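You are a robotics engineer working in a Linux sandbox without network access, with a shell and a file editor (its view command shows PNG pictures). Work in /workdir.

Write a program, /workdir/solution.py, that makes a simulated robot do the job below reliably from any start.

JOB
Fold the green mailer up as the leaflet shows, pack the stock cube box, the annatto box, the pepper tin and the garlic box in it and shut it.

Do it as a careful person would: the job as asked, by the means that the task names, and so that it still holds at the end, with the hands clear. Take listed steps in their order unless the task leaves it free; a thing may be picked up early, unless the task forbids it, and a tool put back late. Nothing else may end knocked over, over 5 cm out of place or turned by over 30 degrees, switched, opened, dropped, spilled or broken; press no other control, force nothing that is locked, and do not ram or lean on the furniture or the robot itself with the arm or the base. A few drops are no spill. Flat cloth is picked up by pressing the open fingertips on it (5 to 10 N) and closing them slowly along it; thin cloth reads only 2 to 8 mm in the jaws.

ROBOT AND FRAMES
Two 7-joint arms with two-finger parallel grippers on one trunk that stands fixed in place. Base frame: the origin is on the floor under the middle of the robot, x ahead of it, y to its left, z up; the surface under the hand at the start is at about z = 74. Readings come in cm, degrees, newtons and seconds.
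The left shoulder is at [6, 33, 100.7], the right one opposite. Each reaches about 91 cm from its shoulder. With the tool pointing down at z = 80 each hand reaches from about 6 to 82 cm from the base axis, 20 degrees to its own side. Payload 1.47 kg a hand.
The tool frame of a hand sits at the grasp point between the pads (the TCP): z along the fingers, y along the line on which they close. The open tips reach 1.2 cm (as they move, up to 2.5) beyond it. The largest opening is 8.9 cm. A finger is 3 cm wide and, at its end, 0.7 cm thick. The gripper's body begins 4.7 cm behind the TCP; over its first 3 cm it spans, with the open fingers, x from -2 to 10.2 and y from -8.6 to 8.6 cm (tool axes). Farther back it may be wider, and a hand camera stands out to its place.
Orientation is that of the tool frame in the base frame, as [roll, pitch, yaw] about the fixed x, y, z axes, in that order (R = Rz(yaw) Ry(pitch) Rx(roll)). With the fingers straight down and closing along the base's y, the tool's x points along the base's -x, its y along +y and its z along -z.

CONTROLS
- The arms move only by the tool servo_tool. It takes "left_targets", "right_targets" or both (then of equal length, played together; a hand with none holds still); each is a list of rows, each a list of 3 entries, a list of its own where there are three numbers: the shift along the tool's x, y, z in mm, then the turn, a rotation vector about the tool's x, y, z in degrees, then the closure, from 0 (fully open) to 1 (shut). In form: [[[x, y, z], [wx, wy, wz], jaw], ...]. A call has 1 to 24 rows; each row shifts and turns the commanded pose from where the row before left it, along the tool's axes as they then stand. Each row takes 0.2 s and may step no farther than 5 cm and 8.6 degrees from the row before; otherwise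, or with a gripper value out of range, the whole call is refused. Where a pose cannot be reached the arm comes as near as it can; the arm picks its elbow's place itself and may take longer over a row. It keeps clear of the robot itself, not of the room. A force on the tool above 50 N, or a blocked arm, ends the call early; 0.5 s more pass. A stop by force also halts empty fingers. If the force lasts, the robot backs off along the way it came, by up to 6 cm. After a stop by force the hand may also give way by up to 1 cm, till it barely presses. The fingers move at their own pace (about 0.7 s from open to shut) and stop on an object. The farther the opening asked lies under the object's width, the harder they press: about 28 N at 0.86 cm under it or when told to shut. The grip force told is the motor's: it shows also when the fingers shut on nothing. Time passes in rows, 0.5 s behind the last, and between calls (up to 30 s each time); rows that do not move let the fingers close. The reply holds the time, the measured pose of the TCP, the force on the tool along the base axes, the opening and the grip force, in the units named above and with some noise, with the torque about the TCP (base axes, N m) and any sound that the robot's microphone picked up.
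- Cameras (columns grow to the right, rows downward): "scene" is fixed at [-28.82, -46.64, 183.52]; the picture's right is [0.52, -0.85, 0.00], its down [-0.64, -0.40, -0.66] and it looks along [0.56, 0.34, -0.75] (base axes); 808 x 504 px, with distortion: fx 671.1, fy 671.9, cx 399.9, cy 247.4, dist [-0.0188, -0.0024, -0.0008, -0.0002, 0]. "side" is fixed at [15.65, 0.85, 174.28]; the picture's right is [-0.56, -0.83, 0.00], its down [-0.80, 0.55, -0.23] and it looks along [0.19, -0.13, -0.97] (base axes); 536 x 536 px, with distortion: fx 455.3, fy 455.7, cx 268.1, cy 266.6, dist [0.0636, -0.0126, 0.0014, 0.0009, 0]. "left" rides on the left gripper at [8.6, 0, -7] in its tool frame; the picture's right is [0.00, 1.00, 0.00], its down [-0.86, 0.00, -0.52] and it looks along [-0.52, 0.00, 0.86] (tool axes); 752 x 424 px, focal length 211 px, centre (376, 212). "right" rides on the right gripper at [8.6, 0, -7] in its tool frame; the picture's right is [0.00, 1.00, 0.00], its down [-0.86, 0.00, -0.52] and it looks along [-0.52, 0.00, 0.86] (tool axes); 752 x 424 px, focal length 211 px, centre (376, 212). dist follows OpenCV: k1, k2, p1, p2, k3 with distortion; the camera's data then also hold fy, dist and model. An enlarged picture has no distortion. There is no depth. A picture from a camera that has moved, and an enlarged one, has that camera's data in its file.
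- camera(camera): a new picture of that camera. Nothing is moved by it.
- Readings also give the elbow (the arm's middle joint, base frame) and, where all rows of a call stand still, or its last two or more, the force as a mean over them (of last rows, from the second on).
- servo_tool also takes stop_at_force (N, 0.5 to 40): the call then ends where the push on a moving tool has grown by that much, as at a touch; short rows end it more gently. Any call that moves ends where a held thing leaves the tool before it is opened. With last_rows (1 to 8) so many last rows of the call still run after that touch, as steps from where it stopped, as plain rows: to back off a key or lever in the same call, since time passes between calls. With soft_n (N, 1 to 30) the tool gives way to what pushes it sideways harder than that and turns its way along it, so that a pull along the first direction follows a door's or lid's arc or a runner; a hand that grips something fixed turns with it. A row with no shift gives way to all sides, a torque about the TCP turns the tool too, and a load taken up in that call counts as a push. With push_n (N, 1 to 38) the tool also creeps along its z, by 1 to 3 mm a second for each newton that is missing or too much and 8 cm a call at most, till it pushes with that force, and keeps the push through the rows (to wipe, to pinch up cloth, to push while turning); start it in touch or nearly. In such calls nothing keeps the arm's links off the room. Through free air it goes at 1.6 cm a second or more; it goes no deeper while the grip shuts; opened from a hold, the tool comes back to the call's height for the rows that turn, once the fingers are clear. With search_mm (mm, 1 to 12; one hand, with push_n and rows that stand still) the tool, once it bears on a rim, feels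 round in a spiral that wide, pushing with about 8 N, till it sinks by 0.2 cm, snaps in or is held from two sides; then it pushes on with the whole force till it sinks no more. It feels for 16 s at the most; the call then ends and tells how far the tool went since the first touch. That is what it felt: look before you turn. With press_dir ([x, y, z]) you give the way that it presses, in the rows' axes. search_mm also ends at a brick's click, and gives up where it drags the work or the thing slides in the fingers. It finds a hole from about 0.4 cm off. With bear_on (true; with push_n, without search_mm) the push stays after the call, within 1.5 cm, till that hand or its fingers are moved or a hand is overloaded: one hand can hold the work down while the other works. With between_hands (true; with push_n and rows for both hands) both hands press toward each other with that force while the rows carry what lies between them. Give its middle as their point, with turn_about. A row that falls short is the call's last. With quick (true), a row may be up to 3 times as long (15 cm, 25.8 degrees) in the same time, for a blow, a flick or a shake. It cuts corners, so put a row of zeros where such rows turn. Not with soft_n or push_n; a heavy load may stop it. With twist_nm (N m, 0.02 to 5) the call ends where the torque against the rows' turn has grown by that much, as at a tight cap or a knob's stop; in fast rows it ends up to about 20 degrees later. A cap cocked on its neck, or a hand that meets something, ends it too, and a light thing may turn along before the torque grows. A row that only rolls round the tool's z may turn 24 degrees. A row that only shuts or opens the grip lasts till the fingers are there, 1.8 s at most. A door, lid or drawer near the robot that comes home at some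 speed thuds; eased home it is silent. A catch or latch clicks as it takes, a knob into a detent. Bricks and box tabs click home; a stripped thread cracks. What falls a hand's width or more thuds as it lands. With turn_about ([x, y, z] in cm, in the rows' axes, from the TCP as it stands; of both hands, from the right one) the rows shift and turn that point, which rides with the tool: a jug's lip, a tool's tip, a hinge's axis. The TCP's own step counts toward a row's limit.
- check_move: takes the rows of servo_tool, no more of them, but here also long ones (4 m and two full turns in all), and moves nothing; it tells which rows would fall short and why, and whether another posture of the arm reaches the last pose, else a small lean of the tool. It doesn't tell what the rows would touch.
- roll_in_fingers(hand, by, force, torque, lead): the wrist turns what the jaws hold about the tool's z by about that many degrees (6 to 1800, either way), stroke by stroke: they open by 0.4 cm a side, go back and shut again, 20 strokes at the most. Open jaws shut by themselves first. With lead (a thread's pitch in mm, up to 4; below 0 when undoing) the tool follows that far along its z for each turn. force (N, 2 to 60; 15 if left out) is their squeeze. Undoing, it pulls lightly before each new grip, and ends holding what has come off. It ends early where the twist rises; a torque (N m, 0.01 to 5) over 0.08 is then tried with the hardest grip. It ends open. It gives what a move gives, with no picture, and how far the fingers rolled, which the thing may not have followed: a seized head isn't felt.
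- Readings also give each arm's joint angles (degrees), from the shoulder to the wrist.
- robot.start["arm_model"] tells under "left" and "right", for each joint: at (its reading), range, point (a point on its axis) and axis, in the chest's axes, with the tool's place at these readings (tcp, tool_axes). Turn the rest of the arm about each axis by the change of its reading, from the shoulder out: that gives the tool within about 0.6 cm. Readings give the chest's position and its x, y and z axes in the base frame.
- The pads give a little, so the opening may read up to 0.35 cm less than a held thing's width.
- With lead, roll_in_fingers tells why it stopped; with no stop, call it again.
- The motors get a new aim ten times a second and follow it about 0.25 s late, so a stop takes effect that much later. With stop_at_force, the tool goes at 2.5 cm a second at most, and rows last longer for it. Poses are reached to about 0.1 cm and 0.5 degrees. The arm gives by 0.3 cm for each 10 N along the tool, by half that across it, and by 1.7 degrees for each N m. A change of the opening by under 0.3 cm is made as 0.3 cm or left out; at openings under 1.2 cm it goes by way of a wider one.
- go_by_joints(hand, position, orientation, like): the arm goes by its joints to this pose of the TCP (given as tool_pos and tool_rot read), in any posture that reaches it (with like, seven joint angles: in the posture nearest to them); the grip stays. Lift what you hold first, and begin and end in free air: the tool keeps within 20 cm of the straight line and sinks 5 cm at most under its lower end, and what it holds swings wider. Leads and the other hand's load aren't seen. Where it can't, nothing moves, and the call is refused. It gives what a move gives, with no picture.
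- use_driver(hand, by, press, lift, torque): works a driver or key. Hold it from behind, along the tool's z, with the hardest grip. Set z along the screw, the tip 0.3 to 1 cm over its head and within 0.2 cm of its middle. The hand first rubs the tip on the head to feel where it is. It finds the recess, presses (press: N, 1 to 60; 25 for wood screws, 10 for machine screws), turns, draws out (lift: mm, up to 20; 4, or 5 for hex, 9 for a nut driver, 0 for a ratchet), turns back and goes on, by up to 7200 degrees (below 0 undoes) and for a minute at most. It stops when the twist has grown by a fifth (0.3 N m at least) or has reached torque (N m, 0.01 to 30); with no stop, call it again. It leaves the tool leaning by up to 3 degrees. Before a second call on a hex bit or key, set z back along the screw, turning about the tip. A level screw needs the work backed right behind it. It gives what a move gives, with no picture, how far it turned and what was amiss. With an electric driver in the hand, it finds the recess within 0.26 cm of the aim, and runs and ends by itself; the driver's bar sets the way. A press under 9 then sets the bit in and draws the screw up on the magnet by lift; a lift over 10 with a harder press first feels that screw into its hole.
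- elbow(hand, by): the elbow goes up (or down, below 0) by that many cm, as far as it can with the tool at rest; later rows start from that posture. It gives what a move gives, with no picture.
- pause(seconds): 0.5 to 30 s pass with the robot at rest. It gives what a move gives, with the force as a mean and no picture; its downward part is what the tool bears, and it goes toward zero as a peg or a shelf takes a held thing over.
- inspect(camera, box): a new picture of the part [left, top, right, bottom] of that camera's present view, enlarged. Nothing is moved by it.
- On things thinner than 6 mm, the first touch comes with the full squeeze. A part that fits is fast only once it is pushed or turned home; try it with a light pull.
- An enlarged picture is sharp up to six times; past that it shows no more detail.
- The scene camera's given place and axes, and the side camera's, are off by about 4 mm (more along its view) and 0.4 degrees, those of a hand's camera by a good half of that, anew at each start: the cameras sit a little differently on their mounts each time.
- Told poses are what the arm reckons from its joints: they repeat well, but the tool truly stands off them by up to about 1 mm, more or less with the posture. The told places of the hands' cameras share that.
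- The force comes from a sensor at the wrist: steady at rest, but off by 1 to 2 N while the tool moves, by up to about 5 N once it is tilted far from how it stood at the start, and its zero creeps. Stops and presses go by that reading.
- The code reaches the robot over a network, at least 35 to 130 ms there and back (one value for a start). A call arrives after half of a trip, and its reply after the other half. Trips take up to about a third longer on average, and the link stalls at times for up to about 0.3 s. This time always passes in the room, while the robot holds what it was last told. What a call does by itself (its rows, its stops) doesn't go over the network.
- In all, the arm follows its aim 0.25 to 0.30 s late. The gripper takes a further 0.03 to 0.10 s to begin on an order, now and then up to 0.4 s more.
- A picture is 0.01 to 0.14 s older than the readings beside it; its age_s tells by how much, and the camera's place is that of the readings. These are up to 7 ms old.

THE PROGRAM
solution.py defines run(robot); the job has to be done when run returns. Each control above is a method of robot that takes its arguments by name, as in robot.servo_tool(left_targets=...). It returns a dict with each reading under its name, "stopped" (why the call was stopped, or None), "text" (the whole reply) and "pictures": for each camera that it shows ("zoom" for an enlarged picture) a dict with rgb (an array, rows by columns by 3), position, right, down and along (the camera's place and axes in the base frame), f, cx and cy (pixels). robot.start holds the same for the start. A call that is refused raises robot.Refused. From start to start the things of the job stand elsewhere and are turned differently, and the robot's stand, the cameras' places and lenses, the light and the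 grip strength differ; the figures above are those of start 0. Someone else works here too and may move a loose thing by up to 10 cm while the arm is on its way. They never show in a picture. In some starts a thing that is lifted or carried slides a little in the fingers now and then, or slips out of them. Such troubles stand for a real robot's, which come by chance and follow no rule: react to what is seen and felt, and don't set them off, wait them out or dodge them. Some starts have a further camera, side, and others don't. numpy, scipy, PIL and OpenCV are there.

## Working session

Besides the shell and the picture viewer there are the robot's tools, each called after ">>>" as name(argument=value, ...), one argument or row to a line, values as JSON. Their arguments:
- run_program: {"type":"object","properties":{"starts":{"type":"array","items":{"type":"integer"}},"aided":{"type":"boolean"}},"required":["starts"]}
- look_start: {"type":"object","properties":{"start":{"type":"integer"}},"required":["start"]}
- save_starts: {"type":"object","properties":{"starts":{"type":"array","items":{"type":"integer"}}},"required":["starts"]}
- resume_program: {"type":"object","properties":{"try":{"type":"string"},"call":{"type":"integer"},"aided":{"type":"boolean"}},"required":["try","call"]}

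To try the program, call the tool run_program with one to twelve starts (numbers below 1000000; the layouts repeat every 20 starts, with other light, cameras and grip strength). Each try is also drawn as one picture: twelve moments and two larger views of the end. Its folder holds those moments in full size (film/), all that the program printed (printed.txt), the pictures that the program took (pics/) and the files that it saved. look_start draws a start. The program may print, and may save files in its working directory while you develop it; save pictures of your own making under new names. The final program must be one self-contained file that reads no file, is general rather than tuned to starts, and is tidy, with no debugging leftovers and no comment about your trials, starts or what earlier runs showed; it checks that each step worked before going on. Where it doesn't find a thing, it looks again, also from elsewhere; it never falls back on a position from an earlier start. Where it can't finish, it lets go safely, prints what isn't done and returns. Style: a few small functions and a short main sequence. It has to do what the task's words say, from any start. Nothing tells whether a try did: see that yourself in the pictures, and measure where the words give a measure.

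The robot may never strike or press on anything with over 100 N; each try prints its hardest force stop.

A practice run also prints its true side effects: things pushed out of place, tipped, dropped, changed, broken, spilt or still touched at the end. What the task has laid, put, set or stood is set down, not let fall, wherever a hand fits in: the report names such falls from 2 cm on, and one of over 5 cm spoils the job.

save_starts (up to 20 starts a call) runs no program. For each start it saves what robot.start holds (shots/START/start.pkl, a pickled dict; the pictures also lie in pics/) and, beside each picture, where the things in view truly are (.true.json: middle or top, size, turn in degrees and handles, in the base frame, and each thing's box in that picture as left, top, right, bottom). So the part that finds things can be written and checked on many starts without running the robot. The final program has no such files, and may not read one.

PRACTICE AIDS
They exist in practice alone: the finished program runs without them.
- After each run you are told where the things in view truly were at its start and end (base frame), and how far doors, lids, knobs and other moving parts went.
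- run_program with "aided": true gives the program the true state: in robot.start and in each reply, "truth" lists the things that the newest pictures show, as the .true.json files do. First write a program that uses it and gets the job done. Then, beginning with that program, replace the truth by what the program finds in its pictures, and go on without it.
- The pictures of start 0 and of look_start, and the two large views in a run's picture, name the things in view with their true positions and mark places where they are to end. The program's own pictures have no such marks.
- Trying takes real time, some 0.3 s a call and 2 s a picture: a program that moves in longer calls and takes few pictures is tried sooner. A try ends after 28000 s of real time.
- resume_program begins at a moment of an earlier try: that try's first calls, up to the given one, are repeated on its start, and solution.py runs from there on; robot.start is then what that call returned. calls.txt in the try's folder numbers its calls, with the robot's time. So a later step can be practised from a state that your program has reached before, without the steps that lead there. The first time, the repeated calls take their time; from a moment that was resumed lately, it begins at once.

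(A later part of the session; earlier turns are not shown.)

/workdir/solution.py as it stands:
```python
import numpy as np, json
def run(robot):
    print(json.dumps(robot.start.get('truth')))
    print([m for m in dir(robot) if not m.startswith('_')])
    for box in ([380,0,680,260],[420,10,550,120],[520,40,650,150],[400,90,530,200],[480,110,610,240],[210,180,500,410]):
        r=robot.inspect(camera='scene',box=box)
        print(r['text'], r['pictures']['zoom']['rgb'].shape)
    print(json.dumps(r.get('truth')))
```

```bash
cd /workdir; ls -R runs/002_start3; cut -c1-400 runs/002_start3/printed.txt; cat runs/002_start3/calls.txt; cat runs/002_start3/pics/001*.json
```

```text
runs/002_start3:
calls.txt
film
film.png
pics
printed.txt
solution.py

runs/002_start3/film:
00_0s.png
01_0s.png
02_0s.png
03_0s.png
04_0s.png
05_0s.png
06_0s.png
07_0s.png
08_0s.png
09_0s.png
10_0s.png
11_0s.png

runs/002_start3/pics:
000_left.json
000_left.png
000_right.json
000_right.png
000_scene.json
000_scene.png
000_side.json
000_side.png
001_zoom.json
001_zoom.png
002_zoom.json
002_zoom.png
003_zoom.json
003_zoom.png
004_zoom.json
004_zoom.png
005_zoom.json
005_zoom.png
006_zoom.json
006_zoom.png
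[{"name": "green mailer", "centre": [36.6, 24.4, 74.1], "size": [18.6, 10.8, 0.3], "yaw": -100.0, "tilt": 0, "foot_top_z": [74.0, 74.3]}, {"name": "stock cube box", "centre": [62.3, -10.6, 75.8], "size": [6.6, 3.4, 1.7], "yaw": 130.0, "tilt": 0, "foot_top_z": [75.0, 76.7]}, {"name": "green mailer inside", "top": [37.0, 24.3, 74.3], "size": [14.2, 8.1], "yaw": -100.0}, {"name": "annatto box", "cent
['Refused', 'start']
1.94 times; it has an f, cx and cy of its own (507, 808, 3)
4.59 times; it has an f, cx and cy of its own (507, 808, 3)
4.58 times; it has an f, cx and cy of its own (507, 808, 3)
4.60 times; it has an f, cx and cy of its own (507, 808, 3)
3.89 times; it has an f, cx and cy of its own (507, 808, 3)
2.20 times; it has an f, cx and cy of its own (507, 808, 3)
[{"name": "green mailer", "centre": [36.6, 24.4, 74.1], "size": [18.6, 10.8, 0.3], "yaw": -100.0, "tilt": 0, "foot_top_z": [74.0, 74.3]}, {"name": "stock cube box", "centre": [62.3, -10.6, 75.8], "size": [6.6, 3.4, 1.7], "yaw": 130.0, "tilt": 0, "foot_top_z": [75.0, 76.7]}, {"name": "green mailer inside", "top": [37.0, 24.3, 74.3], "size": [14.2, 8.1], "yaw": -100.0}, {"name": "annatto box", "cent
1 0.1 s inspect
2 0.2 s inspect
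3 0.2 s inspect
4 0.3 s inspect
5 0.3 s inspect
6 0.4 s inspect
{"position": [-7.89, -33.03, 148.88], "right": [0.6867, -0.7269, 0.0], "down": [-0.497, -0.4696, -0.7297], "along": [0.5304, 0.5011, -0.6838], "f": 1283.4, "cx": 149.9, "cy": 481.8, "age_s": 0.106}
```

View /workdir/runs/002_start3/pics/001_zoom.png

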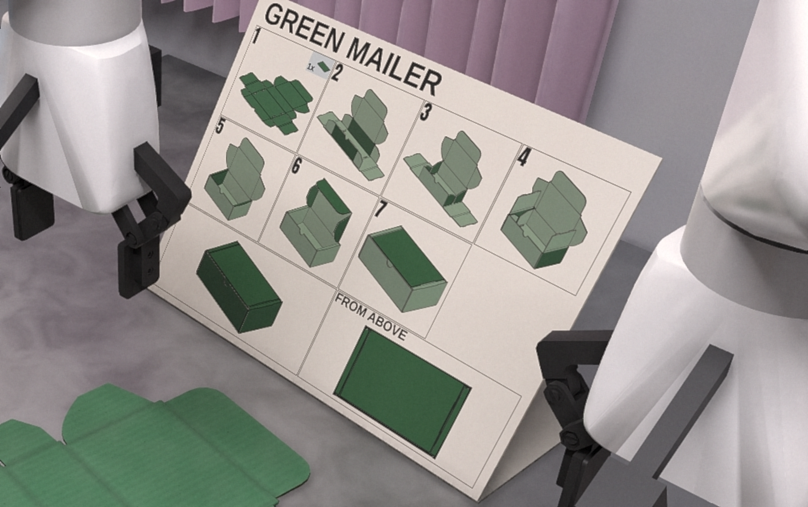

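```bash
cd /workdir; cat > my/mont.py <<'E'
import sys
from PIL import Image, ImageDraw
def mont(out, files, cols=2, w=None):
    ims=[Image.open(f).convert('RGB') for f in files]
    if w: ims=[i.resize((w,int(i.height*w/i.width)),Image.LANCZOS) for i in ims]
    W=max(i.width for i in ims);H=max(i.height for i in ims)
    rows=(len(ims)+cols-1)//cols
    M=Image.new('RGB',(W*cols,H*rows))
    for k,(i,f) in enumerate(zip(ims,files)):
        ImageDraw.Draw(i).text((3,3),'/'.join(f.split('/')[-3::2]),fill=(255,255,0))
        M.paste(i,(W*(k%cols),H*(k//cols)))
    M.save(out)
if __name__=='__main__':
    mont(sys.argv[1],sys.argv[4:],int(sys.argv[2]),int(sys.argv[3]) or None)
E
python3 my/mont.py my/m.png 2 0 runs/002_start3/pics/00[2-5]_zoom.png
```

```text
(no output)
```

View /workdir/my/m.png

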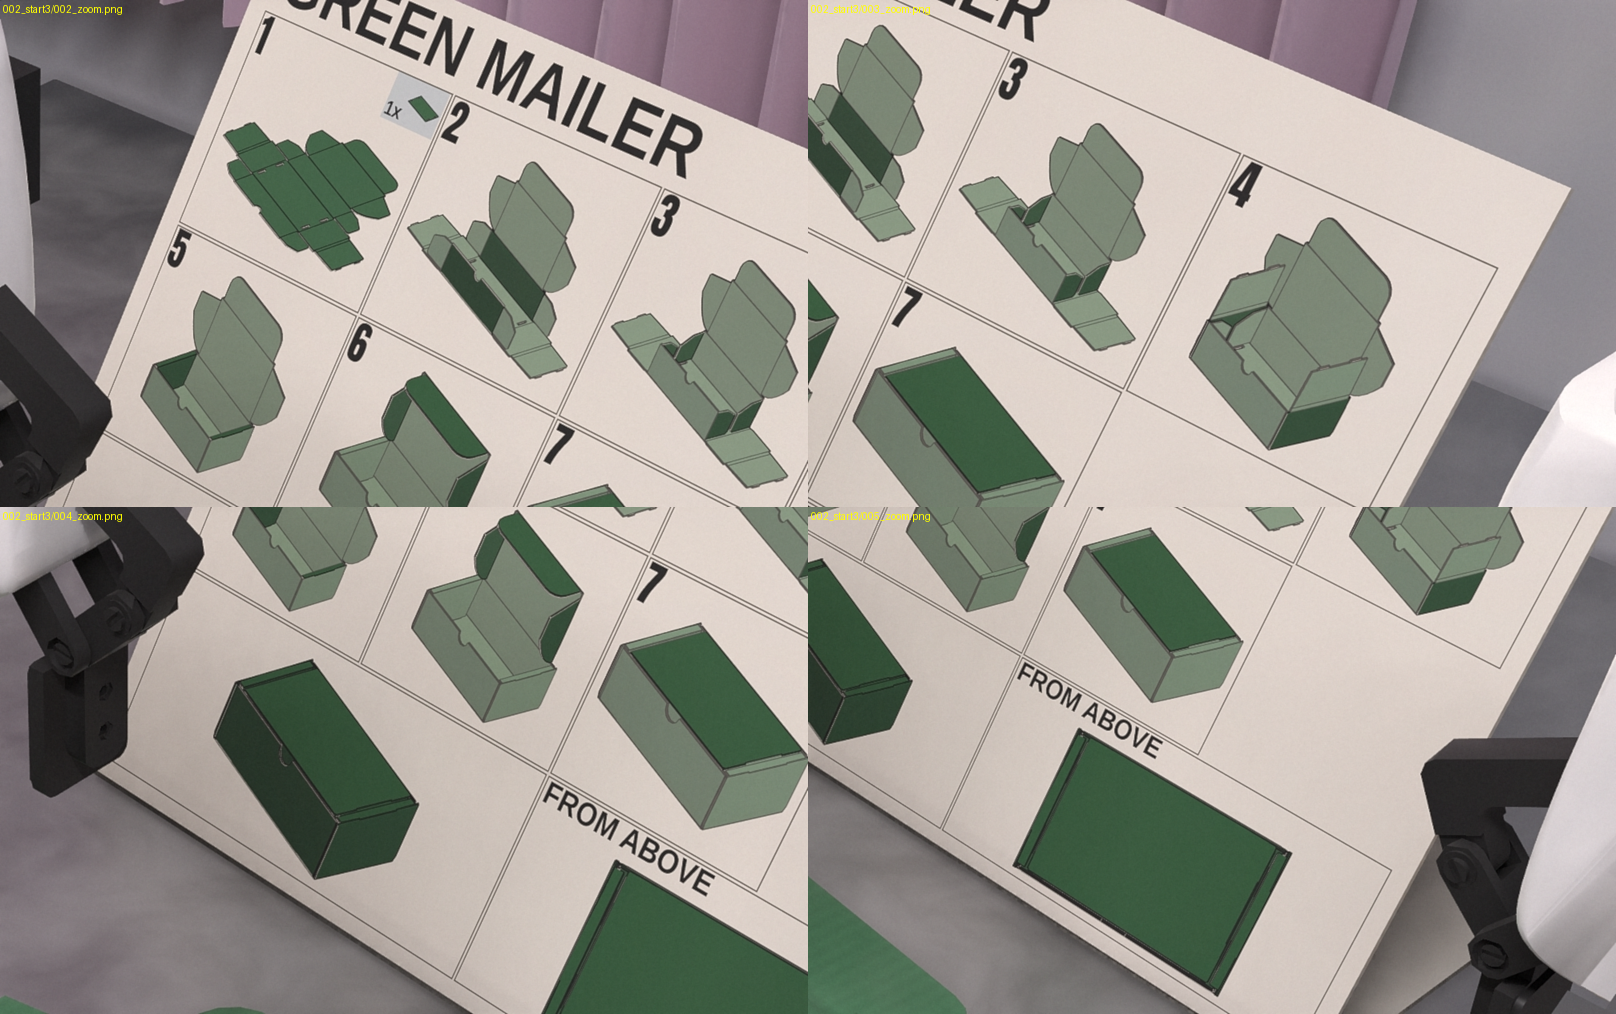

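```bash
cd /workdir; python3 - <<'E'
import json,glob,numpy as np
from collections import defaultdict
A=defaultdict(list)
for s in range(20):
    T={}
    for f in glob.glob(f'shots/{s}/pics/*.true.json'):
        for t in json.load(open(f))['things']: T[t['name']]=t
    c=np.array(T['green mailer']['centre'])
    if 'green mailer tuck flap' in T:
        d=np.array(T['green mailer tuck flap']['centre'])+np.array(T['green mailer tuck flap']['pivot'])-2*c; a=np.arctan2(d[1],d[0])
    else: a=np.radians(T['green mailer']['yaw']+90)
    R=np.array([[np.cos(a),np.sin(a),0],[-np.sin(a),np.cos(a),0],[0,0,1]])
    for n,t in T.items():
        if 'moves' in t:
            A[n].append(np.r_[R@(np.array(t['pivot'])-c),R@(np.array(t['centre'])-c)])
for n,v in A.items(): print(n,len(v),np.round(np.mean(v,0),2))
E
cat > my/lib0.py <<'E'
import numpy as np, json
from scipy.spatial.transform import Rotation as Rot
np.set_printoptions(precision=2, suppress=True, linewidth=200)
def rpy(a): return Rot.from_euler('xyz', a, degrees=True).as_matrix()
def rot(axis, deg): 
    a=np.array(axis,float); return Rot.from_rotvec(a/np.linalg.norm(a)*np.radians(deg)).as_matrix()
DOWN=np.diag([-1.,1,-1])
class Arms:
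    def __init__(s, robot):
        s.robot=robot; s.last=robot.start; s.cmd={}
        s.jaw={h:1-robot.start[h+'_gripper_width']/8.9 for h in('left','right')}
        s.jaw={h:float(np.clip(j,0,1)) for h,j in s.jaw.items()}
        s.sync()
    def sync(s):
        for h in('left','right'): s.cmd[h]=s.pose(h)
    def pose(s,h): return np.array(s.last[h+'_tool_pos']), rpy(s.last[h+'_tool_rot'])
    def force(s,h): return np.array(s.last[h+'_contact_force'])
    def go(s, step=4.5, turn=8, **kw):
        paths={h:kw.pop(h) for h in('left','right') if h in kw}
        n=len(next(iter(paths.values())))
        rows={h:[] for h in paths}; ends={h:[] for h in paths}
        cur={h:(*s.cmd[h],s.jaw[h]) for h in paths}
        for i in range(n):
            tg={}; k=1
            for h in paths:
                t=tuple(c if x is None else x for x,c in zip(paths[h][i],cur[h])); t=(np.array(t[0],float),t[1],t[2]); tg[h]=t
                w=Rot.from_matrix(cur[h][1].T@t[1]).as_rotvec(degrees=True)
                k=max(k,int(np.ceil(np.linalg.norm(t[0]-cur[h][0])/step)),int(np.ceil(np.linalg.norm(w)/turn)))
            for h in paths:
                p,R,j=cur[h]; t=tg[h]
                w=Rot.from_matrix(R.T@t[1]).as_rotvec(degrees=True)/k; d=(t[0]-p)/k
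                for m in range(k):
                    jj=j+(t[2]-j)*(m+1)/k
                    rows[h].append([(R.T@d*10).tolist(), w.tolist(), float(np.clip(jj,0,1))])
                    R=R@Rot.from_rotvec(w,degrees=True).as_matrix(); p=p+d
                    ends[h].append((p,R,jj))
                cur[h]=t
        N=len(next(iter(rows.values())))
        for a in range(0,N,24):
            s.last=s.robot.servo_tool(**{h+'_targets':rows[h][a:a+24] for h in rows},**kw)
            for h in rows:
                e=ends[h][min(a+24,N)-1]; s.cmd[h]=e[:2]; s.jaw[h]=e[2]
            if s.last['stopped']:
                print('STOPPED',s.last['stopped']); 
                for h in rows: s.cmd[h]=s.pose(h)
                return False
        return True
    def show(s,tag,hs=('left','right')):
        print(tag,'t=%.1f'%s.last['time'],*[f"{h[0]}: p{s.pose(h)[0]} err{s.pose(h)[0]-s.cmd[h][0]} F{s.force(h)} w{s.last[h+'_gripper_width']}" for h in hs])
def truth(r): return {t['name'].replace('green mailer ',''):t for t in r['truth']}
def angles(r): return {n:t['now'] for n,t in truth(r).items() if 'now' in t and abs(t['now'])>0.5}
E
cat > my/e1.py <<'E'
def run(robot):
    A=Arms(robot); T=truth(robot.start)
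    c=np.array(T['green mailer']['centre']); Y=rot([0,0,1],T['green mailer']['yaw']+90)
    R=Y@rot([0,1,0],31)@DOWN
    cam=c+Y@[7,0,38]
    A.go(left=[(cam-R@[8.6,0,-7],R,0)])
    A.show('above'); print(A.last['text']); print(A.last.keys(), A.last['pictures'].keys(), len(A.last['truth']))
    r=robot.camera(camera='left'); print([t['name'] for t in r['truth']])
    for b in ([200,80,552,340],[376,90,526,200],[226,90,376,200],[376,170,526,280],[226,170,376,280],[300,230,450,340]):
        r=robot.inspect(camera='left',box=b); print(r['text'])
    # touch tests
    R=Y@DOWN
    A.go(left=[(c+[0,0,6],R,1)]); A.show('pre')
    A.go(left=[(c+[0,0,0],R,1)],step=0.3,stop_at_force=3); A.show('touch'); print(A.last['text'])
    A.go(left=[(None,None,1)]*3); A.show('still')
    A.go(left=[(A.cmd['left'][0]-[0,0,0.2],None,1)]); A.show('press')
    for i in range(2): A.go(left=[(None,None,1)]*3); A.show('still')
    A.go(right=[(None,None,1)]*3); A.show('other')
    A.go(left=[(A.cmd['left'][0]+[0,0,3],None,1)]); A.show('up')
    A.go(left=[(c+Y@[10,18,5],R,1)]); A.show('pre')
    A.go(left=[(c+Y@[10,18,0],R,1)],step=0.25,stop_at_force=3); A.show('touch table')
    A.go(left=[(None,None,1)]*3); A.show('still')
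    robot.inspect(camera='scene',box=[250,80,450,240])
    A.go(left=[(A.cmd['left'][0]+[0,0,3],None,1)]); A.show('up')
    print([t['name'] for t in A.last['truth']])
E
cat my/lib0.py my/e1.py > solution.py
```

```text
green mailer right lid wing 15 [ 16.28  -8.21   0.    16.5  -10.32   0.  ]
green mailer right back ear 19 [  8.37  -9.01   0.     8.16 -11.36   0.  ]
green mailer lid 17 [11.21 -0.02  0.   16.45 -0.02  0.  ]
green mailer back wall 20 [ 5.41  0.01  0.    8.32 -0.    0.  ]
green mailer tuck flap 9 [ 2.166e+01 -1.000e-02  0.000e+00  2.423e+01  1.000e-02  0.000e+00]
green mailer right outer wall 17 [  0.    -9.34   0.    -0.   -12.26   0.  ]
green mailer right wall top 15 [-0.000e+00 -1.512e+01  0.000e+00  1.000e-02 -1.550e+01  0.000e+00]
green mailer left lid wing 11 [16.27  8.21  0.   16.52 10.34  0.  ]
green mailer right inner wall 10 [ 1.000e-02 -1.581e+01  0.000e+00  0.000e+00 -1.865e+01  0.000e+00]
green mailer left back ear 13 [ 8.38  8.98  0.    8.17 11.35  0.  ]
green mailer front wall 10 [-5.4  -0.01  0.   -8.26  0.01  0.  ]
green mailer right front ear 8 [ -8.38  -8.98   0.    -8.18 -11.36   0.  ]
green mailer left outer wall 8 [1.000e-02 9.330e+00 0.000e+00 1.000e-02 1.226e+01 0.000e+00]
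green mailer left wall top 3 [-0.02 15.13  0.   -0.02 15.5   0.  ]
green mailer left inner wall 2 [-4.000e-02  1.586e+01  0.000e+00 -1.000e-02  1.870e+01  0.000e+00]
green mailer left front ear 6 [-8.37  9.02  0.   -8.17 11.37  0.  ]
```

>>> run_program(
  starts=[3],
  aided=true,
)

```text
start 3: the program ran to its end; ended at 22 s after 21 calls; force stops 0; side effects: none; picture: runs/003_start3/film.png
truly, at the start (base frame, cm): green mailer middle [36.6, 24.4, 74.1], turned -100.0 degrees; stock cube box middle [62.3, -10.6, 75.8], turned 130.0 degrees; green mailer inside top [37.0, 24.3, 74.3], turned -100.0 degrees; annatto box middle [57.1, -15.4, 75.8], turned 123.0 degrees; pepper tin middle [51.0, -18.9, 75.8], turned 129.0 degrees; garlic box middle [45.9, -23.7, 75.8], turned 125.0 degrees; green mailer back wall middle [44.7, 22.9, 74.1], turned to -0.0 degrees (shut 90.0, open 0.0); green mailer right back ear middle [42.6, 11.8, 74.1], turned to 0.0 degrees (shut 90.0, open 0.0); green mailer right outer wall middle [34.4, 12.3, 74.1], turned to -0.0 degrees (shut 90.0, open 0.0); green mailer lid middle [52.7, 21.5, 74.1], turned to -0.0 degrees (shut 90.0, open 0.0); green mailer right lid wing middle [51.0, 11.3, 74.1], turned to 0.0 degrees (shut 90.0, open 0.0); green mailer right wall top middle [33.8, 9.1, 74.1], turned to 0.0 degrees (shut 90.0, open 0.0); green mailer front wall middle [28.4, 25.9, 74.1], turned to 0.0 degrees (shut 90.0, open 0.0); green mailer left back ear middle [46.6, 34.1, 74.1], turned to 0.0 degrees (shut 90.0, open 0.0); green mailer right inner wall middle [33.3, 6.0, 74.1], turned to 0.0 degrees (shut 90.0, open 0.0); green mailer right front ear middle [26.5, 14.7, 74.1], turned to -0.0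 degrees (shut 90.0, open 0.0)
truly, at the end (base frame, cm): green mailer middle [36.6, 24.4, 74.1], turned -100.0 degrees; stock cube box middle [62.3, -10.6, 75.8], turned 130.0 degrees; green mailer inside top [37.0, 24.3, 74.3], turned -100.0 degrees; annatto box middle [57.1, -15.4, 75.8], turned 123.0 degrees; pepper tin middle [51.0, -18.9, 75.8], turned 129.0 degrees; garlic box middle [45.9, -23.7, 75.8], turned 125.0 degrees; green mailer left back ear middle [46.6, 34.1, 74.2], turned to 0.0 degrees (shut 90.0, open 0.0); green mailer left lid wing middle [54.6, 31.6, 74.2], turned to 0.0 degrees (shut 90.0, open 0.0); green mailer left inner wall middle [39.9, 42.8, 74.2], turned to -0.0 degrees (shut 90.0, open 0.0); green mailer left wall top middle [39.3, 39.6, 74.2], turned to -0.0 degrees (shut 90.0, open 0.0); green mailer left outer wall middle [38.7, 36.4, 74.2], turned to 0.0 degrees (shut 90.0, open 0.0); green mailer back wall middle [44.8, 22.9, 74.2], turned to 0.0 degrees (shut 90.0, open 0.0); green mailer lid middle [52.8, 21.5, 74.2], turned to -0.0 degrees (shut 90.0, open 0.0); green mailer left front ear middle [30.5, 37.0, 74.2], turned to 0.0 degrees (shut 90.0, open 0.0); green mailer tuck flap middle [60.4, 20.1, 74.1], turned to -0.0 degrees (shut 90.0, open 0.0); green mailer front wall middle [28.4, 25.9, 74.2], turned to 0.0 degrees (shut 90.0, open 0.0)
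truly, parts that move: green mailer back wall turns from 90 (shut) to 0 (open) degrees: -0 at the start, -0 to -0 on the way, 0 at the end; green mailer right back ear turns from 90 (shut) to 0 (open) degrees: 0 at the start, 0 to 0 on the way, 0 at the end; green mailer right outer wall turns from 90 (shut) to 0 (open) degrees: -0 at the start, -0 to -0 on the way, 0 at the end; green mailer lid turns from 90 (shut) to 0 (open) degrees: -0 at the start, -0 to -0 on the way, -0 at the end; green mailer right lid wing turns from 90 (shut) to 0 (open) degrees: 0 at the start, 0 to 0 on the way, 0 at the end; green mailer right wall top turns from 90 (shut) to 0 (open) degrees: 0 at the start, 0 to 0 on the way, -0 at the end; green mailer front wall turns from 90 (shut) to 0 (open) degrees: 0 at the start, 0 to 0 on the way, 0 at the end; green mailer left back ear turns from 90 (shut) to 0 (open) degrees: 0 at the start, 0 to 0 on the way, 0 at the end
7, -34.7, -45.8, 122.8, -24.3, 83.7, -138.7]
right_elbow: [7.01, -47.19, 126.91]
left joints allow a turn about the tool's z of: [50.0, -340.0]
chest position: [0.01, -0.01, 100.69]
chest axes: [[1.0, 0.0, 0.0], [0.0, 1.0, 0.0], [0.0, 0.0, 1.0]]
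stopped in row 13 (left hand): the force on the tool changed by as much as was asked; the commanded pose now lies on the row's line, as far along as the tool got
still t=9.6 l: p[36.64 24.39 76.74] err[-0.02  0.    0.  ] F[ 0.7 -1.   0.2] w0.0 r: p[ 40.96 -21.54 105.44] err[0. 0. 0.] F[ 0.  -0.2  0. ] w8.88
press t=10.4 l: p[36.65 24.39 76.72] err[-0.01  0.    0.18] F[-0.9  0.3  5.8] w0.0 r: p[ 40.95 -21.54 105.44] err[-0.01  0.    0.  ] F[ 0.  -0.2  0.1] w8.88
still t=11.6 l: p[36.65 24.39 76.72] err[-0.01  0.    0.18] F[-1.1  0.3  5.7] w0.0 r: p[ 40.95 -21.54 105.44] err[-0.01  0.    0.  ] F[ 0.1 -0.2  0.2] w8.88
still t=12.8 l: p[36.65 24.39 76.72] err[-0.01  0.    0.18] F[-1.1  0.2  5.6] w0.0 r: p[ 40.95 -21.54 105.44] err[-0.01  0.    0.  ] F[ 0.1 -0.2  0. ] w8.88
other t=14.5 l: p[36.65 24.39 76.72] err[-0.01  0.    0.18] F[-0.9  0.3  5.7] w0.0 r: p[ 40.93 -21.55 105.45] err[-0.03 -0.01  0.01] F[ 0.1 -0.2  0.1] w0.0
up t=15.3 l: p[36.64 24.41 79.58] err[-0.02  0.02  0.04] F[ 0.4 -0.6  0. ] w0.0 r: p[ 40.93 -21.56 105.44] err[-0.03 -0.02  0.  ] F[ 0.1 -0.1  0.5] w0.0
pre t=17.1 l: p[49.61 40.4  79.13] err[0.04 0.01 0.03] F[ 0.7 -0.4  0. ] w0.0 r: p[ 40.93 -21.54 105.44] err[-0.03  0.    0.  ] F[-0.4  0.3  0. ] w0.0
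STOPPED stopped in row 13 (left hand): the force on the tool changed by as much as was asked; the commanded pose now lies on the row's line, as far along as the tool got
touch table t=20.3 l: p[49.65 40.29 76.47] err[0. 0. 0.] F[ 0.3 -0.9  0.1] w0.0 r: p[ 40.93 -21.55 105.44] err[-0.03 -0.01  0.  ] F[-0.4  0.2 -0.1] w0.0
still t=21.5 l: p[49.64 40.29 76.47] err[-0.01  0.    0.  ] F[ 0.1 -1.   0.1] w0.0 r: p[ 40.93 -21.55 105.44] err[-0.03 -0.01  0.  ] F[-0.3  0.2  0. ] w0.0
up t=22.3 l: p[49.65 40.35 79.51] err[0.   0.06 0.04] F[ 0.3 -0.5  0. ] w0.0 r: p[ 40.94 -21.55 105.44] err[-0.02 -0.01  0.  ] F[-0.3 -0.2 -0.3] w0.0
['green mailer', 'stock cube box', 'green mailer inside', 'annatto box', 'pepper tin', 'garlic box', 'green mailer left back ear', 'green mailer left lid wing', 'green mailer left inner wall', 'green mailer left wall top', 'green mailer left outer wall', 'green mailer back wall', 'green mailer lid', 'green mailer left front ear', 'green mailer tuck flap', 'green mailer front wall']
```

```bash
cd /workdir; head -50 runs/003_start3/printed.txt | cut -c1-420 | grep -v '^right_\|^chest'; ls runs/003_start3/pics | grep png
cat > my/rect.py <<'E'
import json,numpy as np,cv2
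def load(f):
    c=json.load(open(f.replace('.png','.json'))); c={k:np.array(v) if isinstance(v,list) else v for k,v in c.items()}; c['rgb']=cv2.imread(f)[:,:,::-1].copy(); return c
def proj(c,P):
    d=P-c['position']; z=d@c['along']
    return np.stack([c['f']*(d@c['right'])/z+c['cx'], c.get('fy',c['f'])*(d@c['down'])/z+c['cy']],-1)
def rect(c,o,yaw,ur,vr,res):
    a=np.radians(yaw); U=np.array([np.cos(a),np.sin(a),0]); V=np.array([-np.sin(a),np.cos(a),0])
    u=np.arange(ur[1],ur[0],-res); v=np.arange(vr[1],vr[0],-res)
    P=np.array(o)+u[:,None,None]*U+v[None,:,None]*V
    m=(proj(c,P)-0.5).astype(np.float32)
    return cv2.remap(c['rgb'],m[...,0],m[...,1],cv2.INTER_CUBIC)
E
python3 - <<'E'
import sys; sys.path.insert(0,'my')
from rect import *
import glob
fs=sorted(glob.glob('runs/003_start3/pics/*zoom.png'))[:6]
out=None
for f in fs:
    im=rect(load(f),[36.6,24.4,74.28],-10.2,(-13,28),(-24,24),0.03)
    if out is None: out=im
    else:
        m=cv2.erode((im.sum(2)>0).astype(np.uint8),np.ones((9,9)))>0; out[m]=im[m]
cv2.imwrite('my/blank.png',out[:,:,::-1])
E
```

```text
above t=1.6 l: p[ 47.22  22.51 101.66] err[ 0.02 -0.02 -0.01] F[ 1.  -1.3 -0.9] w8.88 r: p[ 40.96 -21.53 105.43] err[ 0.    0.01 -0.01] F[ 0.  -0.4  0.1] w8.88
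time: 1.6
left_tool_pos: [47.22, 22.51, 101.66]
left_tool_rot: [-179.7, -30.9, 169.8]
left_contact_force: [1.0, -1.3, -0.9]
left_wrist_torque: [0.16, 0.17, -0.1]
left_gripper_width: 8.88
left_grasp_force: 0.1
left_joint angles: [6.6, 17.0, 7.8, 86.7, 0.4, 107.3, -175.4]
left_elbow: [19.41, 30.69, 127.18]
left joints allow a turn about the tool's z of: [0.0, -360.0]
dict_keys(['stopped', 'text', 'time', 'left_tool_pos', 'left_tool_rot', 'left_contact_force', 'left_wrist_torque', 'left_gripper_width', 'left_grasp_force', 'left_joint angles', 'left_elbow', 'right_tool_pos', 'right_tool_rot', 'right_contact_force', 'right_wrist_torque', 'right_gripper_width', 'right_grasp_force', 'right_joint angles', 'right_elbow', "left joints allow a turn about the tool's z of", 'chest position'
['green mailer', 'stock cube box', 'green mailer inside', 'annatto box', 'pepper tin', 'garlic box', 'green mailer back wall', 'green mailer lid', 'green mailer left back ear', 'green mailer right back ear', 'green mailer left lid wing', 'green mailer right lid wing', 'green mailer tuck flap', 'green mailer left outer wall', 'green mailer right outer wall', 'seasoning board']
1.63 times; it has an f, cx and cy of its own
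3.86 times; it has an f, cx and cy of its own
3.86 times; it has an f, cx and cy of its own
3.86 times; it has an f, cx and cy of its own
3.86 times; it has an f, cx and cy of its own
3.86 times; it has an f, cx and cy of its own
pre t=5.2 l: p[36.69 24.41 80.15] err[0.09 0.01 0.05] F[ 0.5 -0.6 -0.3] w0.0 r: p[ 40.96 -21.54 105.44] err[0. 0. 0.] F[ 0.1 -0.3  0. ] w8.88
STOPPED stopped in row 13 (left hand): the force on the tool changed by as much as was asked; the commanded pose now lies on the row's line, as far along as the tool got
touch t=8.4 l: p[36.66 24.39 76.74] err[0. 0. 0.] F[ 0.9 -0.6  0.6] w0.0 r: p[ 40.96 -21.54 105.44] err[0. 0. 0.] F[ 0.1 -0.2  0.1] w8.88
time: 8.4
left_tool_pos: [36.66, 24.39, 76.74]
left_tool_rot: [-179.8, 0.0, 170.2]
left_contact_force: [0.9, -0.6, 0.6]
left_wrist_torque: [0.12, 0.08, 0.0]
left_gripper_width: 0.0
left_grasp_force: 18.4
left_joint angles: [-82.1, 47.3, 88.2, 153.8, -69.1, 51.6, -126.2]
left_elbow: [14.2, 53.7, 120.42]
left joints allow a turn about the tool's z of: [50.0, -340.0]
000_left.png
000_right.png
000_scene.png
000_side.png
002_left.png
003_zoom.png
004_zoom.png
005_zoom.png
006_zoom.png
007_zoom.png
008_zoom.png
023_zoom.png
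```

View /workdir/my/blank.png

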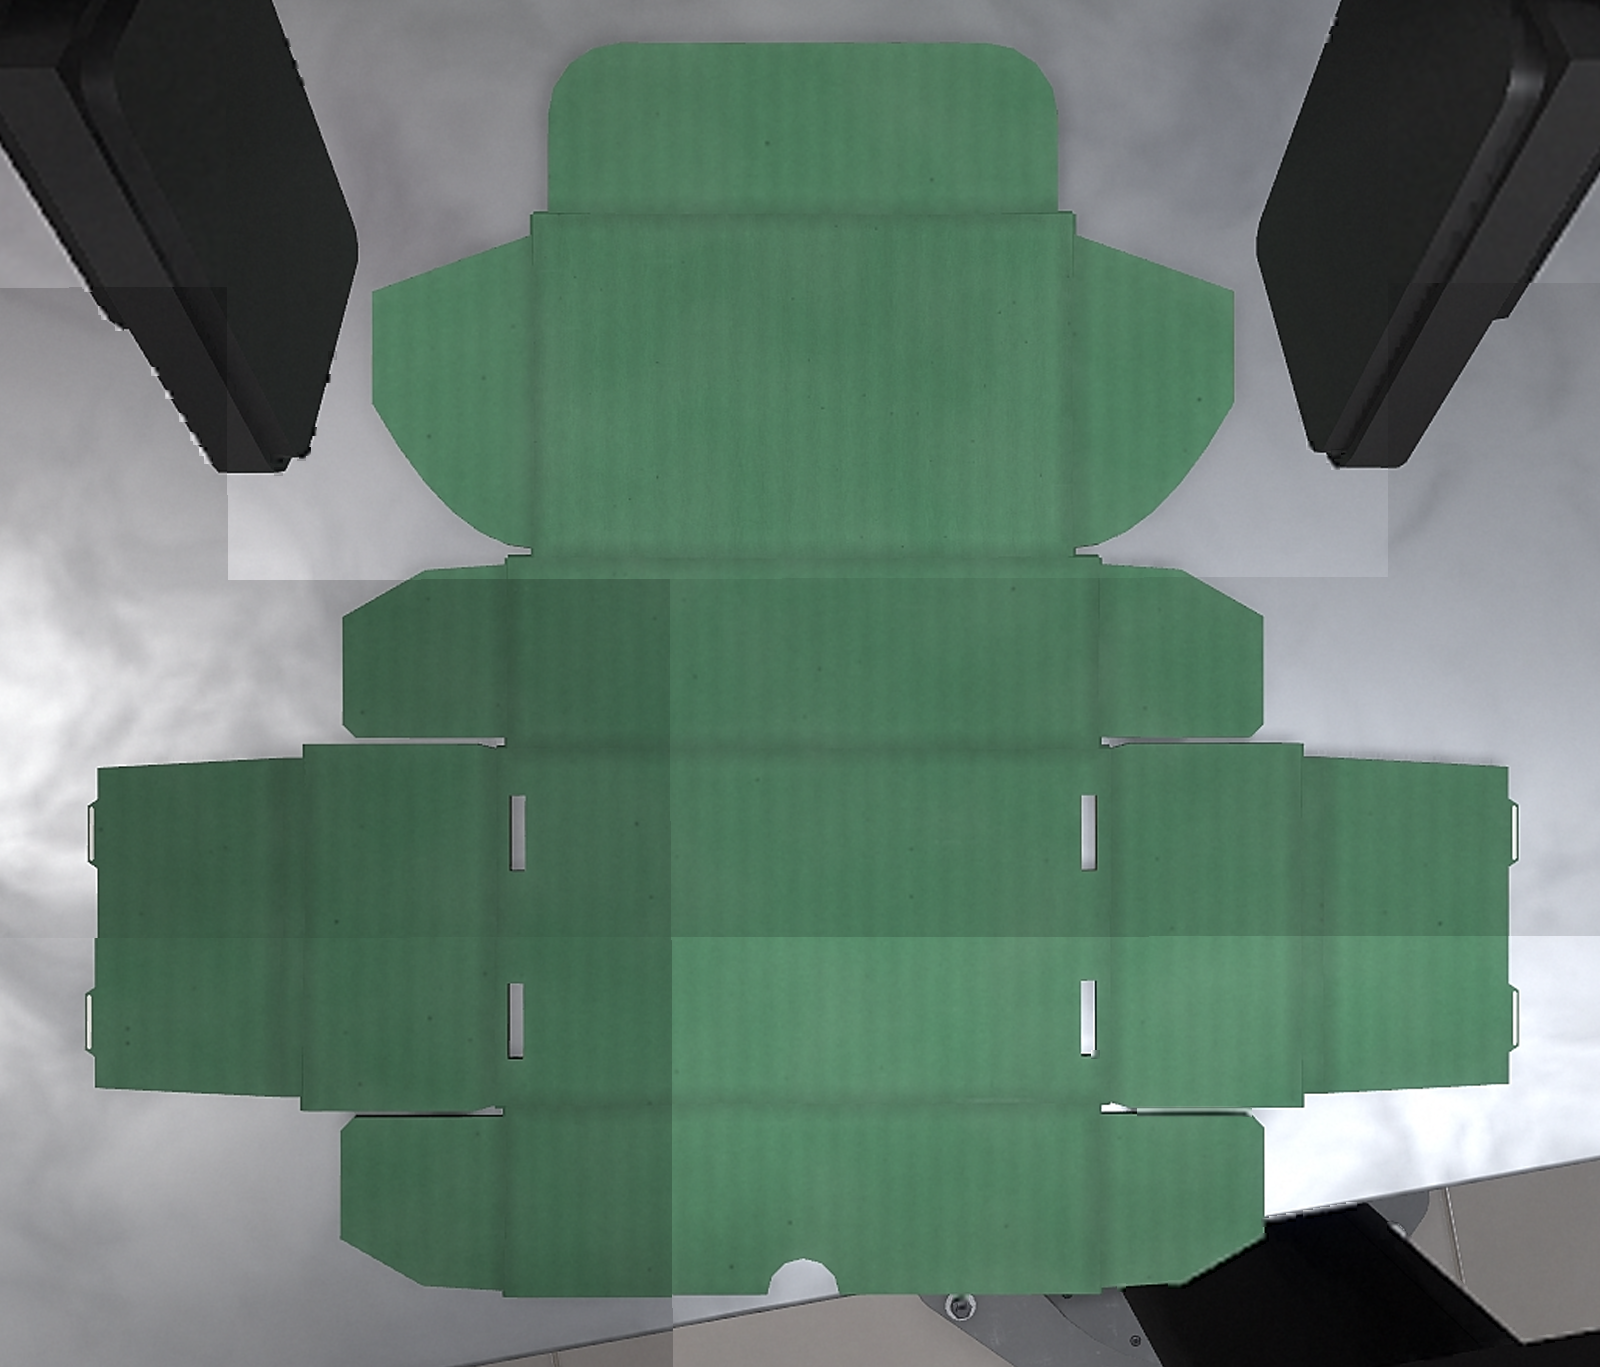

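```bash
cd /workdir
cat > my/e2.py <<'E'
def run(robot):
    A=Arms(robot); C=robot.start['pictures']['scene']
    A.go(left=[(np.array([35,45,105]),None,None)])
    p=np.array([32.,-5,88]); al=p+[0,0,10]-C['position']; al/=np.linalg.norm(al)
    r=np.cross(al,[0,0,1]); r/=np.linalg.norm(r); d=np.cross(al,r)
    def shot(tag,back=5,w=130):
        q=A.pose('right'); P=q[0]-q[1][:,2]*back-C['position']; u=C['f']*(P@C['right'])/(P@C['along'])+C['cx']; v=C['f']*(P@C['down'])/(P@C['along'])+C['cy']
        robot.inspect(camera='scene',box=[int(max(0,u-w)),int(max(0,v-w*.62)),int(min(808,u+w)),int(min(504,v+w*.62))])
        print('SHOT',json.dumps([tag,q[0].tolist(),q[1].tolist(),A.last['right_gripper_width']]))
    R=np.c_[-al,np.cross(d,-al),d]
    for j in (0,0.5,1):
        A.go(right=[(p,R,j)]+[(None,None,j)]*4); A.show('a'); shot('x')
    shot('x',12,230)
    R2=R@rot([0,0,1],90)
    for j in (1,0):
        A.go(right=[(p,R2,j)]+[(None,None,j)]*4); A.show('a'); shot('y')
    shot('y',12,230)
    p=np.array([35,-12,79.]); R=rot([0,0,1],-60)@DOWN
    A.go(right=[(p+[0,0,8],R,0)])
    for j in (0,.1,.2,.35,.5,.7,.85,1):
        A.go(right=[(p,R,j)]+[(None,None,j)]*2)
        A.go(right=[(p-[0,0,5],R,j)],step=.25,stop_at_force=3); A.show('j%.2f'%j,['right'])
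        A.go(right=[(p,R,j)])
E
cat my/lib0.py my/e2.py > solution.py
```

```text
(no output)
```

>>> run_program(
  starts=[3],
)

```text
start 3: the program ran to its end; ended at 62 s after 38 calls; force stops 0; side effects: none; picture: runs/004_start3/film.png
truly, at the start (base frame, cm): green mailer middle [36.6, 24.4, 74.1], turned -100.0 degrees; stock cube box middle [62.3, -10.6, 75.8], turned 130.0 degrees; green mailer inside top [37.0, 24.3, 74.3], turned -100.0 degrees; annatto box middle [57.1, -15.4, 75.8], turned 123.0 degrees; pepper tin middle [51.0, -18.9, 75.8], turned 129.0 degrees; garlic box middle [45.9, -23.7, 75.8], turned 125.0 degrees; green mailer back wall middle [44.7, 22.9, 74.1], turned to -0.0 degrees (shut 90.0, open 0.0); green mailer right back ear middle [42.6, 11.8, 74.1], turned to 0.0 degrees (shut 90.0, open 0.0); green mailer right outer wall middle [34.4, 12.3, 74.1], turned to -0.0 degrees (shut 90.0, open 0.0); green mailer lid middle [52.7, 21.5, 74.1], turned to -0.0 degrees (shut 90.0, open 0.0); green mailer right lid wing middle [51.0, 11.3, 74.1], turned to 0.0 degrees (shut 90.0, open 0.0); green mailer right wall top middle [33.8, 9.1, 74.1], turned to 0.0 degrees (shut 90.0, open 0.0); green mailer front wall middle [28.4, 25.9, 74.1], turned to 0.0 degrees (shut 90.0, open 0.0); green mailer left back ear middle [46.6, 34.1, 74.1], turned to 0.0 degrees (shut 90.0, open 0.0); green mailer right inner wall middle [33.3, 6.0, 74.1], turned to 0.0 degrees (shut 90.0, open 0.0); green mailer right front ear middle [26.5, 14.7, 74.1], turned to -0.0 degrees (shut 90.0, open 0.0)
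truly, at the end (base frame, cm): green mailer middle [36.6, 24.4, 74.1], turned -100.0 degrees; stock cube box middle [62.3, -10.6, 75.8], turned 130.0 degrees; green mailer inside top [37.0, 24.3, 74.3], turned -100.0 degrees; annatto box middle [57.1, -15.4, 75.8], turned 123.0 degrees; pepper tin middle [51.0, -18.9, 75.8], turned 129.0 degrees; garlic box middle [45.9, -23.7, 75.8], turned 125.0 degrees; green mailer right inner wall middle [33.3, 6.0, 74.1], turned to 0.0 degrees (shut 90.0, open 0.0); seasoning board middle [53.5, -17.6, 75.6], turned 127.0 degrees; green mailer right wall top middle [33.8, 9.1, 74.1], turned to 0.0 degrees (shut 90.0, open 0.0); green mailer right outer wall middle [34.4, 12.3, 74.1], turned to -0.0 degrees (shut 90.0, open 0.0); green mailer right back ear middle [42.6, 11.8, 74.1], turned to 0.0 degrees (shut 90.0, open 0.0); green mailer right front ear middle [26.5, 14.7, 74.1], turned to -0.0 degrees (shut 90.0, open 0.0); green mailer right lid wing middle [51.0, 11.3, 74.1], turned to 0.0 degrees (shut 90.0, open 0.0); green mailer left inner wall middle [39.9, 42.8, 74.1], turned to 0.0 degrees (shut 90.0, open 0.0); green mailer left wall top middle [39.3, 39.6, 74.1], turned to 0.0 degrees (shut 90.0, open 0.0); green mailer left front ear middle [30.5, 37.0, 74.1], turned to -0.0 degrees (shut 90.0, open 0.0)
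truly, parts that move: green mailer back wall turns from 90 (shut) to 0 (open) degrees: -0 at the start, -0 to -0 on the way, -0 at the end; green mailer right back ear turns from 90 (shut) to 0 (open) degrees: 0 at the start, 0 to 0 on the way, 0 at the end; green mailer right outer wall turns from 90 (shut) to 0 (open) degrees: -0 at the start, -0 to -0 on the way, -0 at the end; green mailer lid turns from 90 (shut) to 0 (open) degrees: -0 at the start, -0 to -0 on the way, -0 at the end; green mailer right lid wing turns from 90 (shut) to 0 (open) degrees: 0 at the start, 0 to 0 on the way, 0 at the end; green mailer right wall top turns from 90 (shut) to 0 (open) degrees: 0 at the start, 0 to 0 on the way, 0 at the end; green mailer front wall turns from 90 (shut) to 0 (open) degrees: 0 at the start, 0 to 0 on the way, 0 at the end; green mailer left back ear turns from 90 (shut) to 0 (open) degrees: 0 at the start, 0 to 0 on the way, 0 at the end
.01 -0.03] F[-0.6  0.1  0.6] w8.88
SHOT ["y", [31.98, -4.99, 87.97], [[-0.5750043762604198, 0.5680296354900316, -0.5888228090745362], [0.8181484713120604, 0.39768078934589224, -0.4153108097256406], [-0.0017453283658983576, -0.7205500142185066, -0.6934007721647022]], 8.88]
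SHOT ["y", [31.98, -4.99, 87.97], [[-0.5750043762604198, 0.5680296354900316, -0.5888228090745362], [0.8181484713120604, 0.39768078934589224, -0.4153108097256406], [-0.0017453283658983576, -0.7205500142185066, -0.6934007721647022]], 8.88]
STOPPED stopped in row 17 (right hand): the force on the tool changed by as much as was asked; the commanded pose now lies on the row's line, as far along as the tool got
j0.00 t=23.2 r: p[ 35.02 -11.97  75.22] err[0. 0. 0.] F[-0.1 -0.3  0.9] w8.88
STOPPED stopped in row 16 (right hand): the force on the tool changed by as much as was asked; the commanded pose now lies on the row's line, as far along as the tool got
j0.10 t=29.1 r: p[ 35.01 -12.03  75.57] err[0. 0. 0.] F[ 0.1 -0.1  1. ] w8.01
STOPPED stopped in row 15 (right hand): the force on the tool changed by as much as was asked; the commanded pose now lies on the row's line, as far along as the tool got
j0.20 t=34.7 r: p[ 35.05 -11.96  75.85] err[0. 0. 0.] F[ 0.  -0.2  0.6] w7.11
STOPPED stopped in row 13 (right hand): the force on the tool changed by as much as was asked; the commanded pose now lies on the row's line, as far along as the tool got
j0.35 t=40.1 r: p[ 34.98 -12.03  76.16] err[0. 0. 0.] F[ 0.2 -0.2  1.1] w5.8
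STOPPED stopped in row 13 (right hand): the force on the tool changed by as much as was asked; the commanded pose now lies on the row's line, as far along as the tool got
j0.50 t=45.4 r: p[ 35.01 -12.03  76.38] err[0. 0. 0.] F[ 0.2 -0.4  0.8] w4.4
STOPPED stopped in row 12 (right hand): the force on the tool changed by as much as was asked; the commanded pose now lies on the row's line, as far along as the tool got
j0.70 t=50.5 r: p[ 34.99 -12.01  76.53] err[0. 0. 0.] F[-0.3 -0.2  0.6] w2.69
STOPPED stopped in row 12 (right hand): the force on the tool changed by as much as was asked; the commanded pose now lies on the row's line, as far along as the tool got
j0.85 t=55.5 r: p[ 35.03 -11.94  76.54] err[0. 0. 0.] F[-0.1  0.1  0.4] w1.29
STOPPED stopped in row 12 (right hand): the force on the tool changed by as much as was asked; the commanded pose now lies on the row's line, as far along as the tool got
j1.00 t=60.7 r: p[ 34.94 -12.    76.44] err[0. 0. 0.] F[-0.1  0.   0.4] w0.0
```

```bash
cd /workdir; grep '^a ' runs/004_start3/printed.txt | cut -c60-; python3 - <<'E'
import sys; sys.path.insert(0,'my')
from rect import *
import glob
fs=sorted(glob.glob('runs/004_start3/pics/*zoom.png'))
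S=[json.loads(l[5:]) for l in open('runs/004_start3/printed.txt') if l.startswith('SHOT')]
ims=[]
for f,(tag,p,R,w) in zip(fs,S):
    c=load(f);R=np.array(R);res=0.045
    a=np.arange(-11,11,res); z=np.arange(-19,4,res)
    P=np.array(p)+z[:,None,None]*R[:,2]+a[None,:,None]*R[:,1 if tag=='x' else 0]
    m=(proj(c,P)-.5).astype(np.float32); im=cv2.remap(c['rgb'],m[...,0],m[...,1],cv2.INTER_CUBIC)
    im=(255*(im/255.)**0.6).astype(np.uint8)
    for k in range(-10,11,2):
        for l in range(-18,4,2): cv2.circle(im,(int((k+11)/res),int((l+19)/res)),1,(255,0,0) if k and l else (0,255,255),-1)
    ims.append(im)
ims=[ims[i] for i in (0,1,2,4,5,6)]
cv2.imwrite('my/m.png',np.vstack([np.hstack(ims[:3]),np.hstack(ims[3:])])[:,:,::-1])
E
```

```text
[ 0.8 -0.6  0.2] w8.88 r: p[31.99 -5.03 87.96] err[-0.01 -0.03 -0.04] F[-1.1 -0.4  0.2] w8.88
[ 0.8 -0.6  0.2] w8.88 r: p[31.99 -5.02 87.97] err[-0.01 -0.02 -0.03] F[-1.1 -0.4  0.1] w4.4
[ 0.8 -0.6  0.1] w8.88 r: p[31.99 -5.02 87.97] err[-0.01 -0.02 -0.03] F[-1.  -0.4  0.1] w0.0
F[ 0.7 -0.5  0.2] w8.88 r: p[31.98 -4.99 87.97] err[-0.02  0.01 -0.03] F[-0.6  0.1  0.7] w0.0
F[ 0.8 -0.7  0. ] w8.88 r: p[31.98 -4.99 87.97] err[-0.02  0.01 -0.03] F[-0.6  0.1  0.6] w8.88
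```

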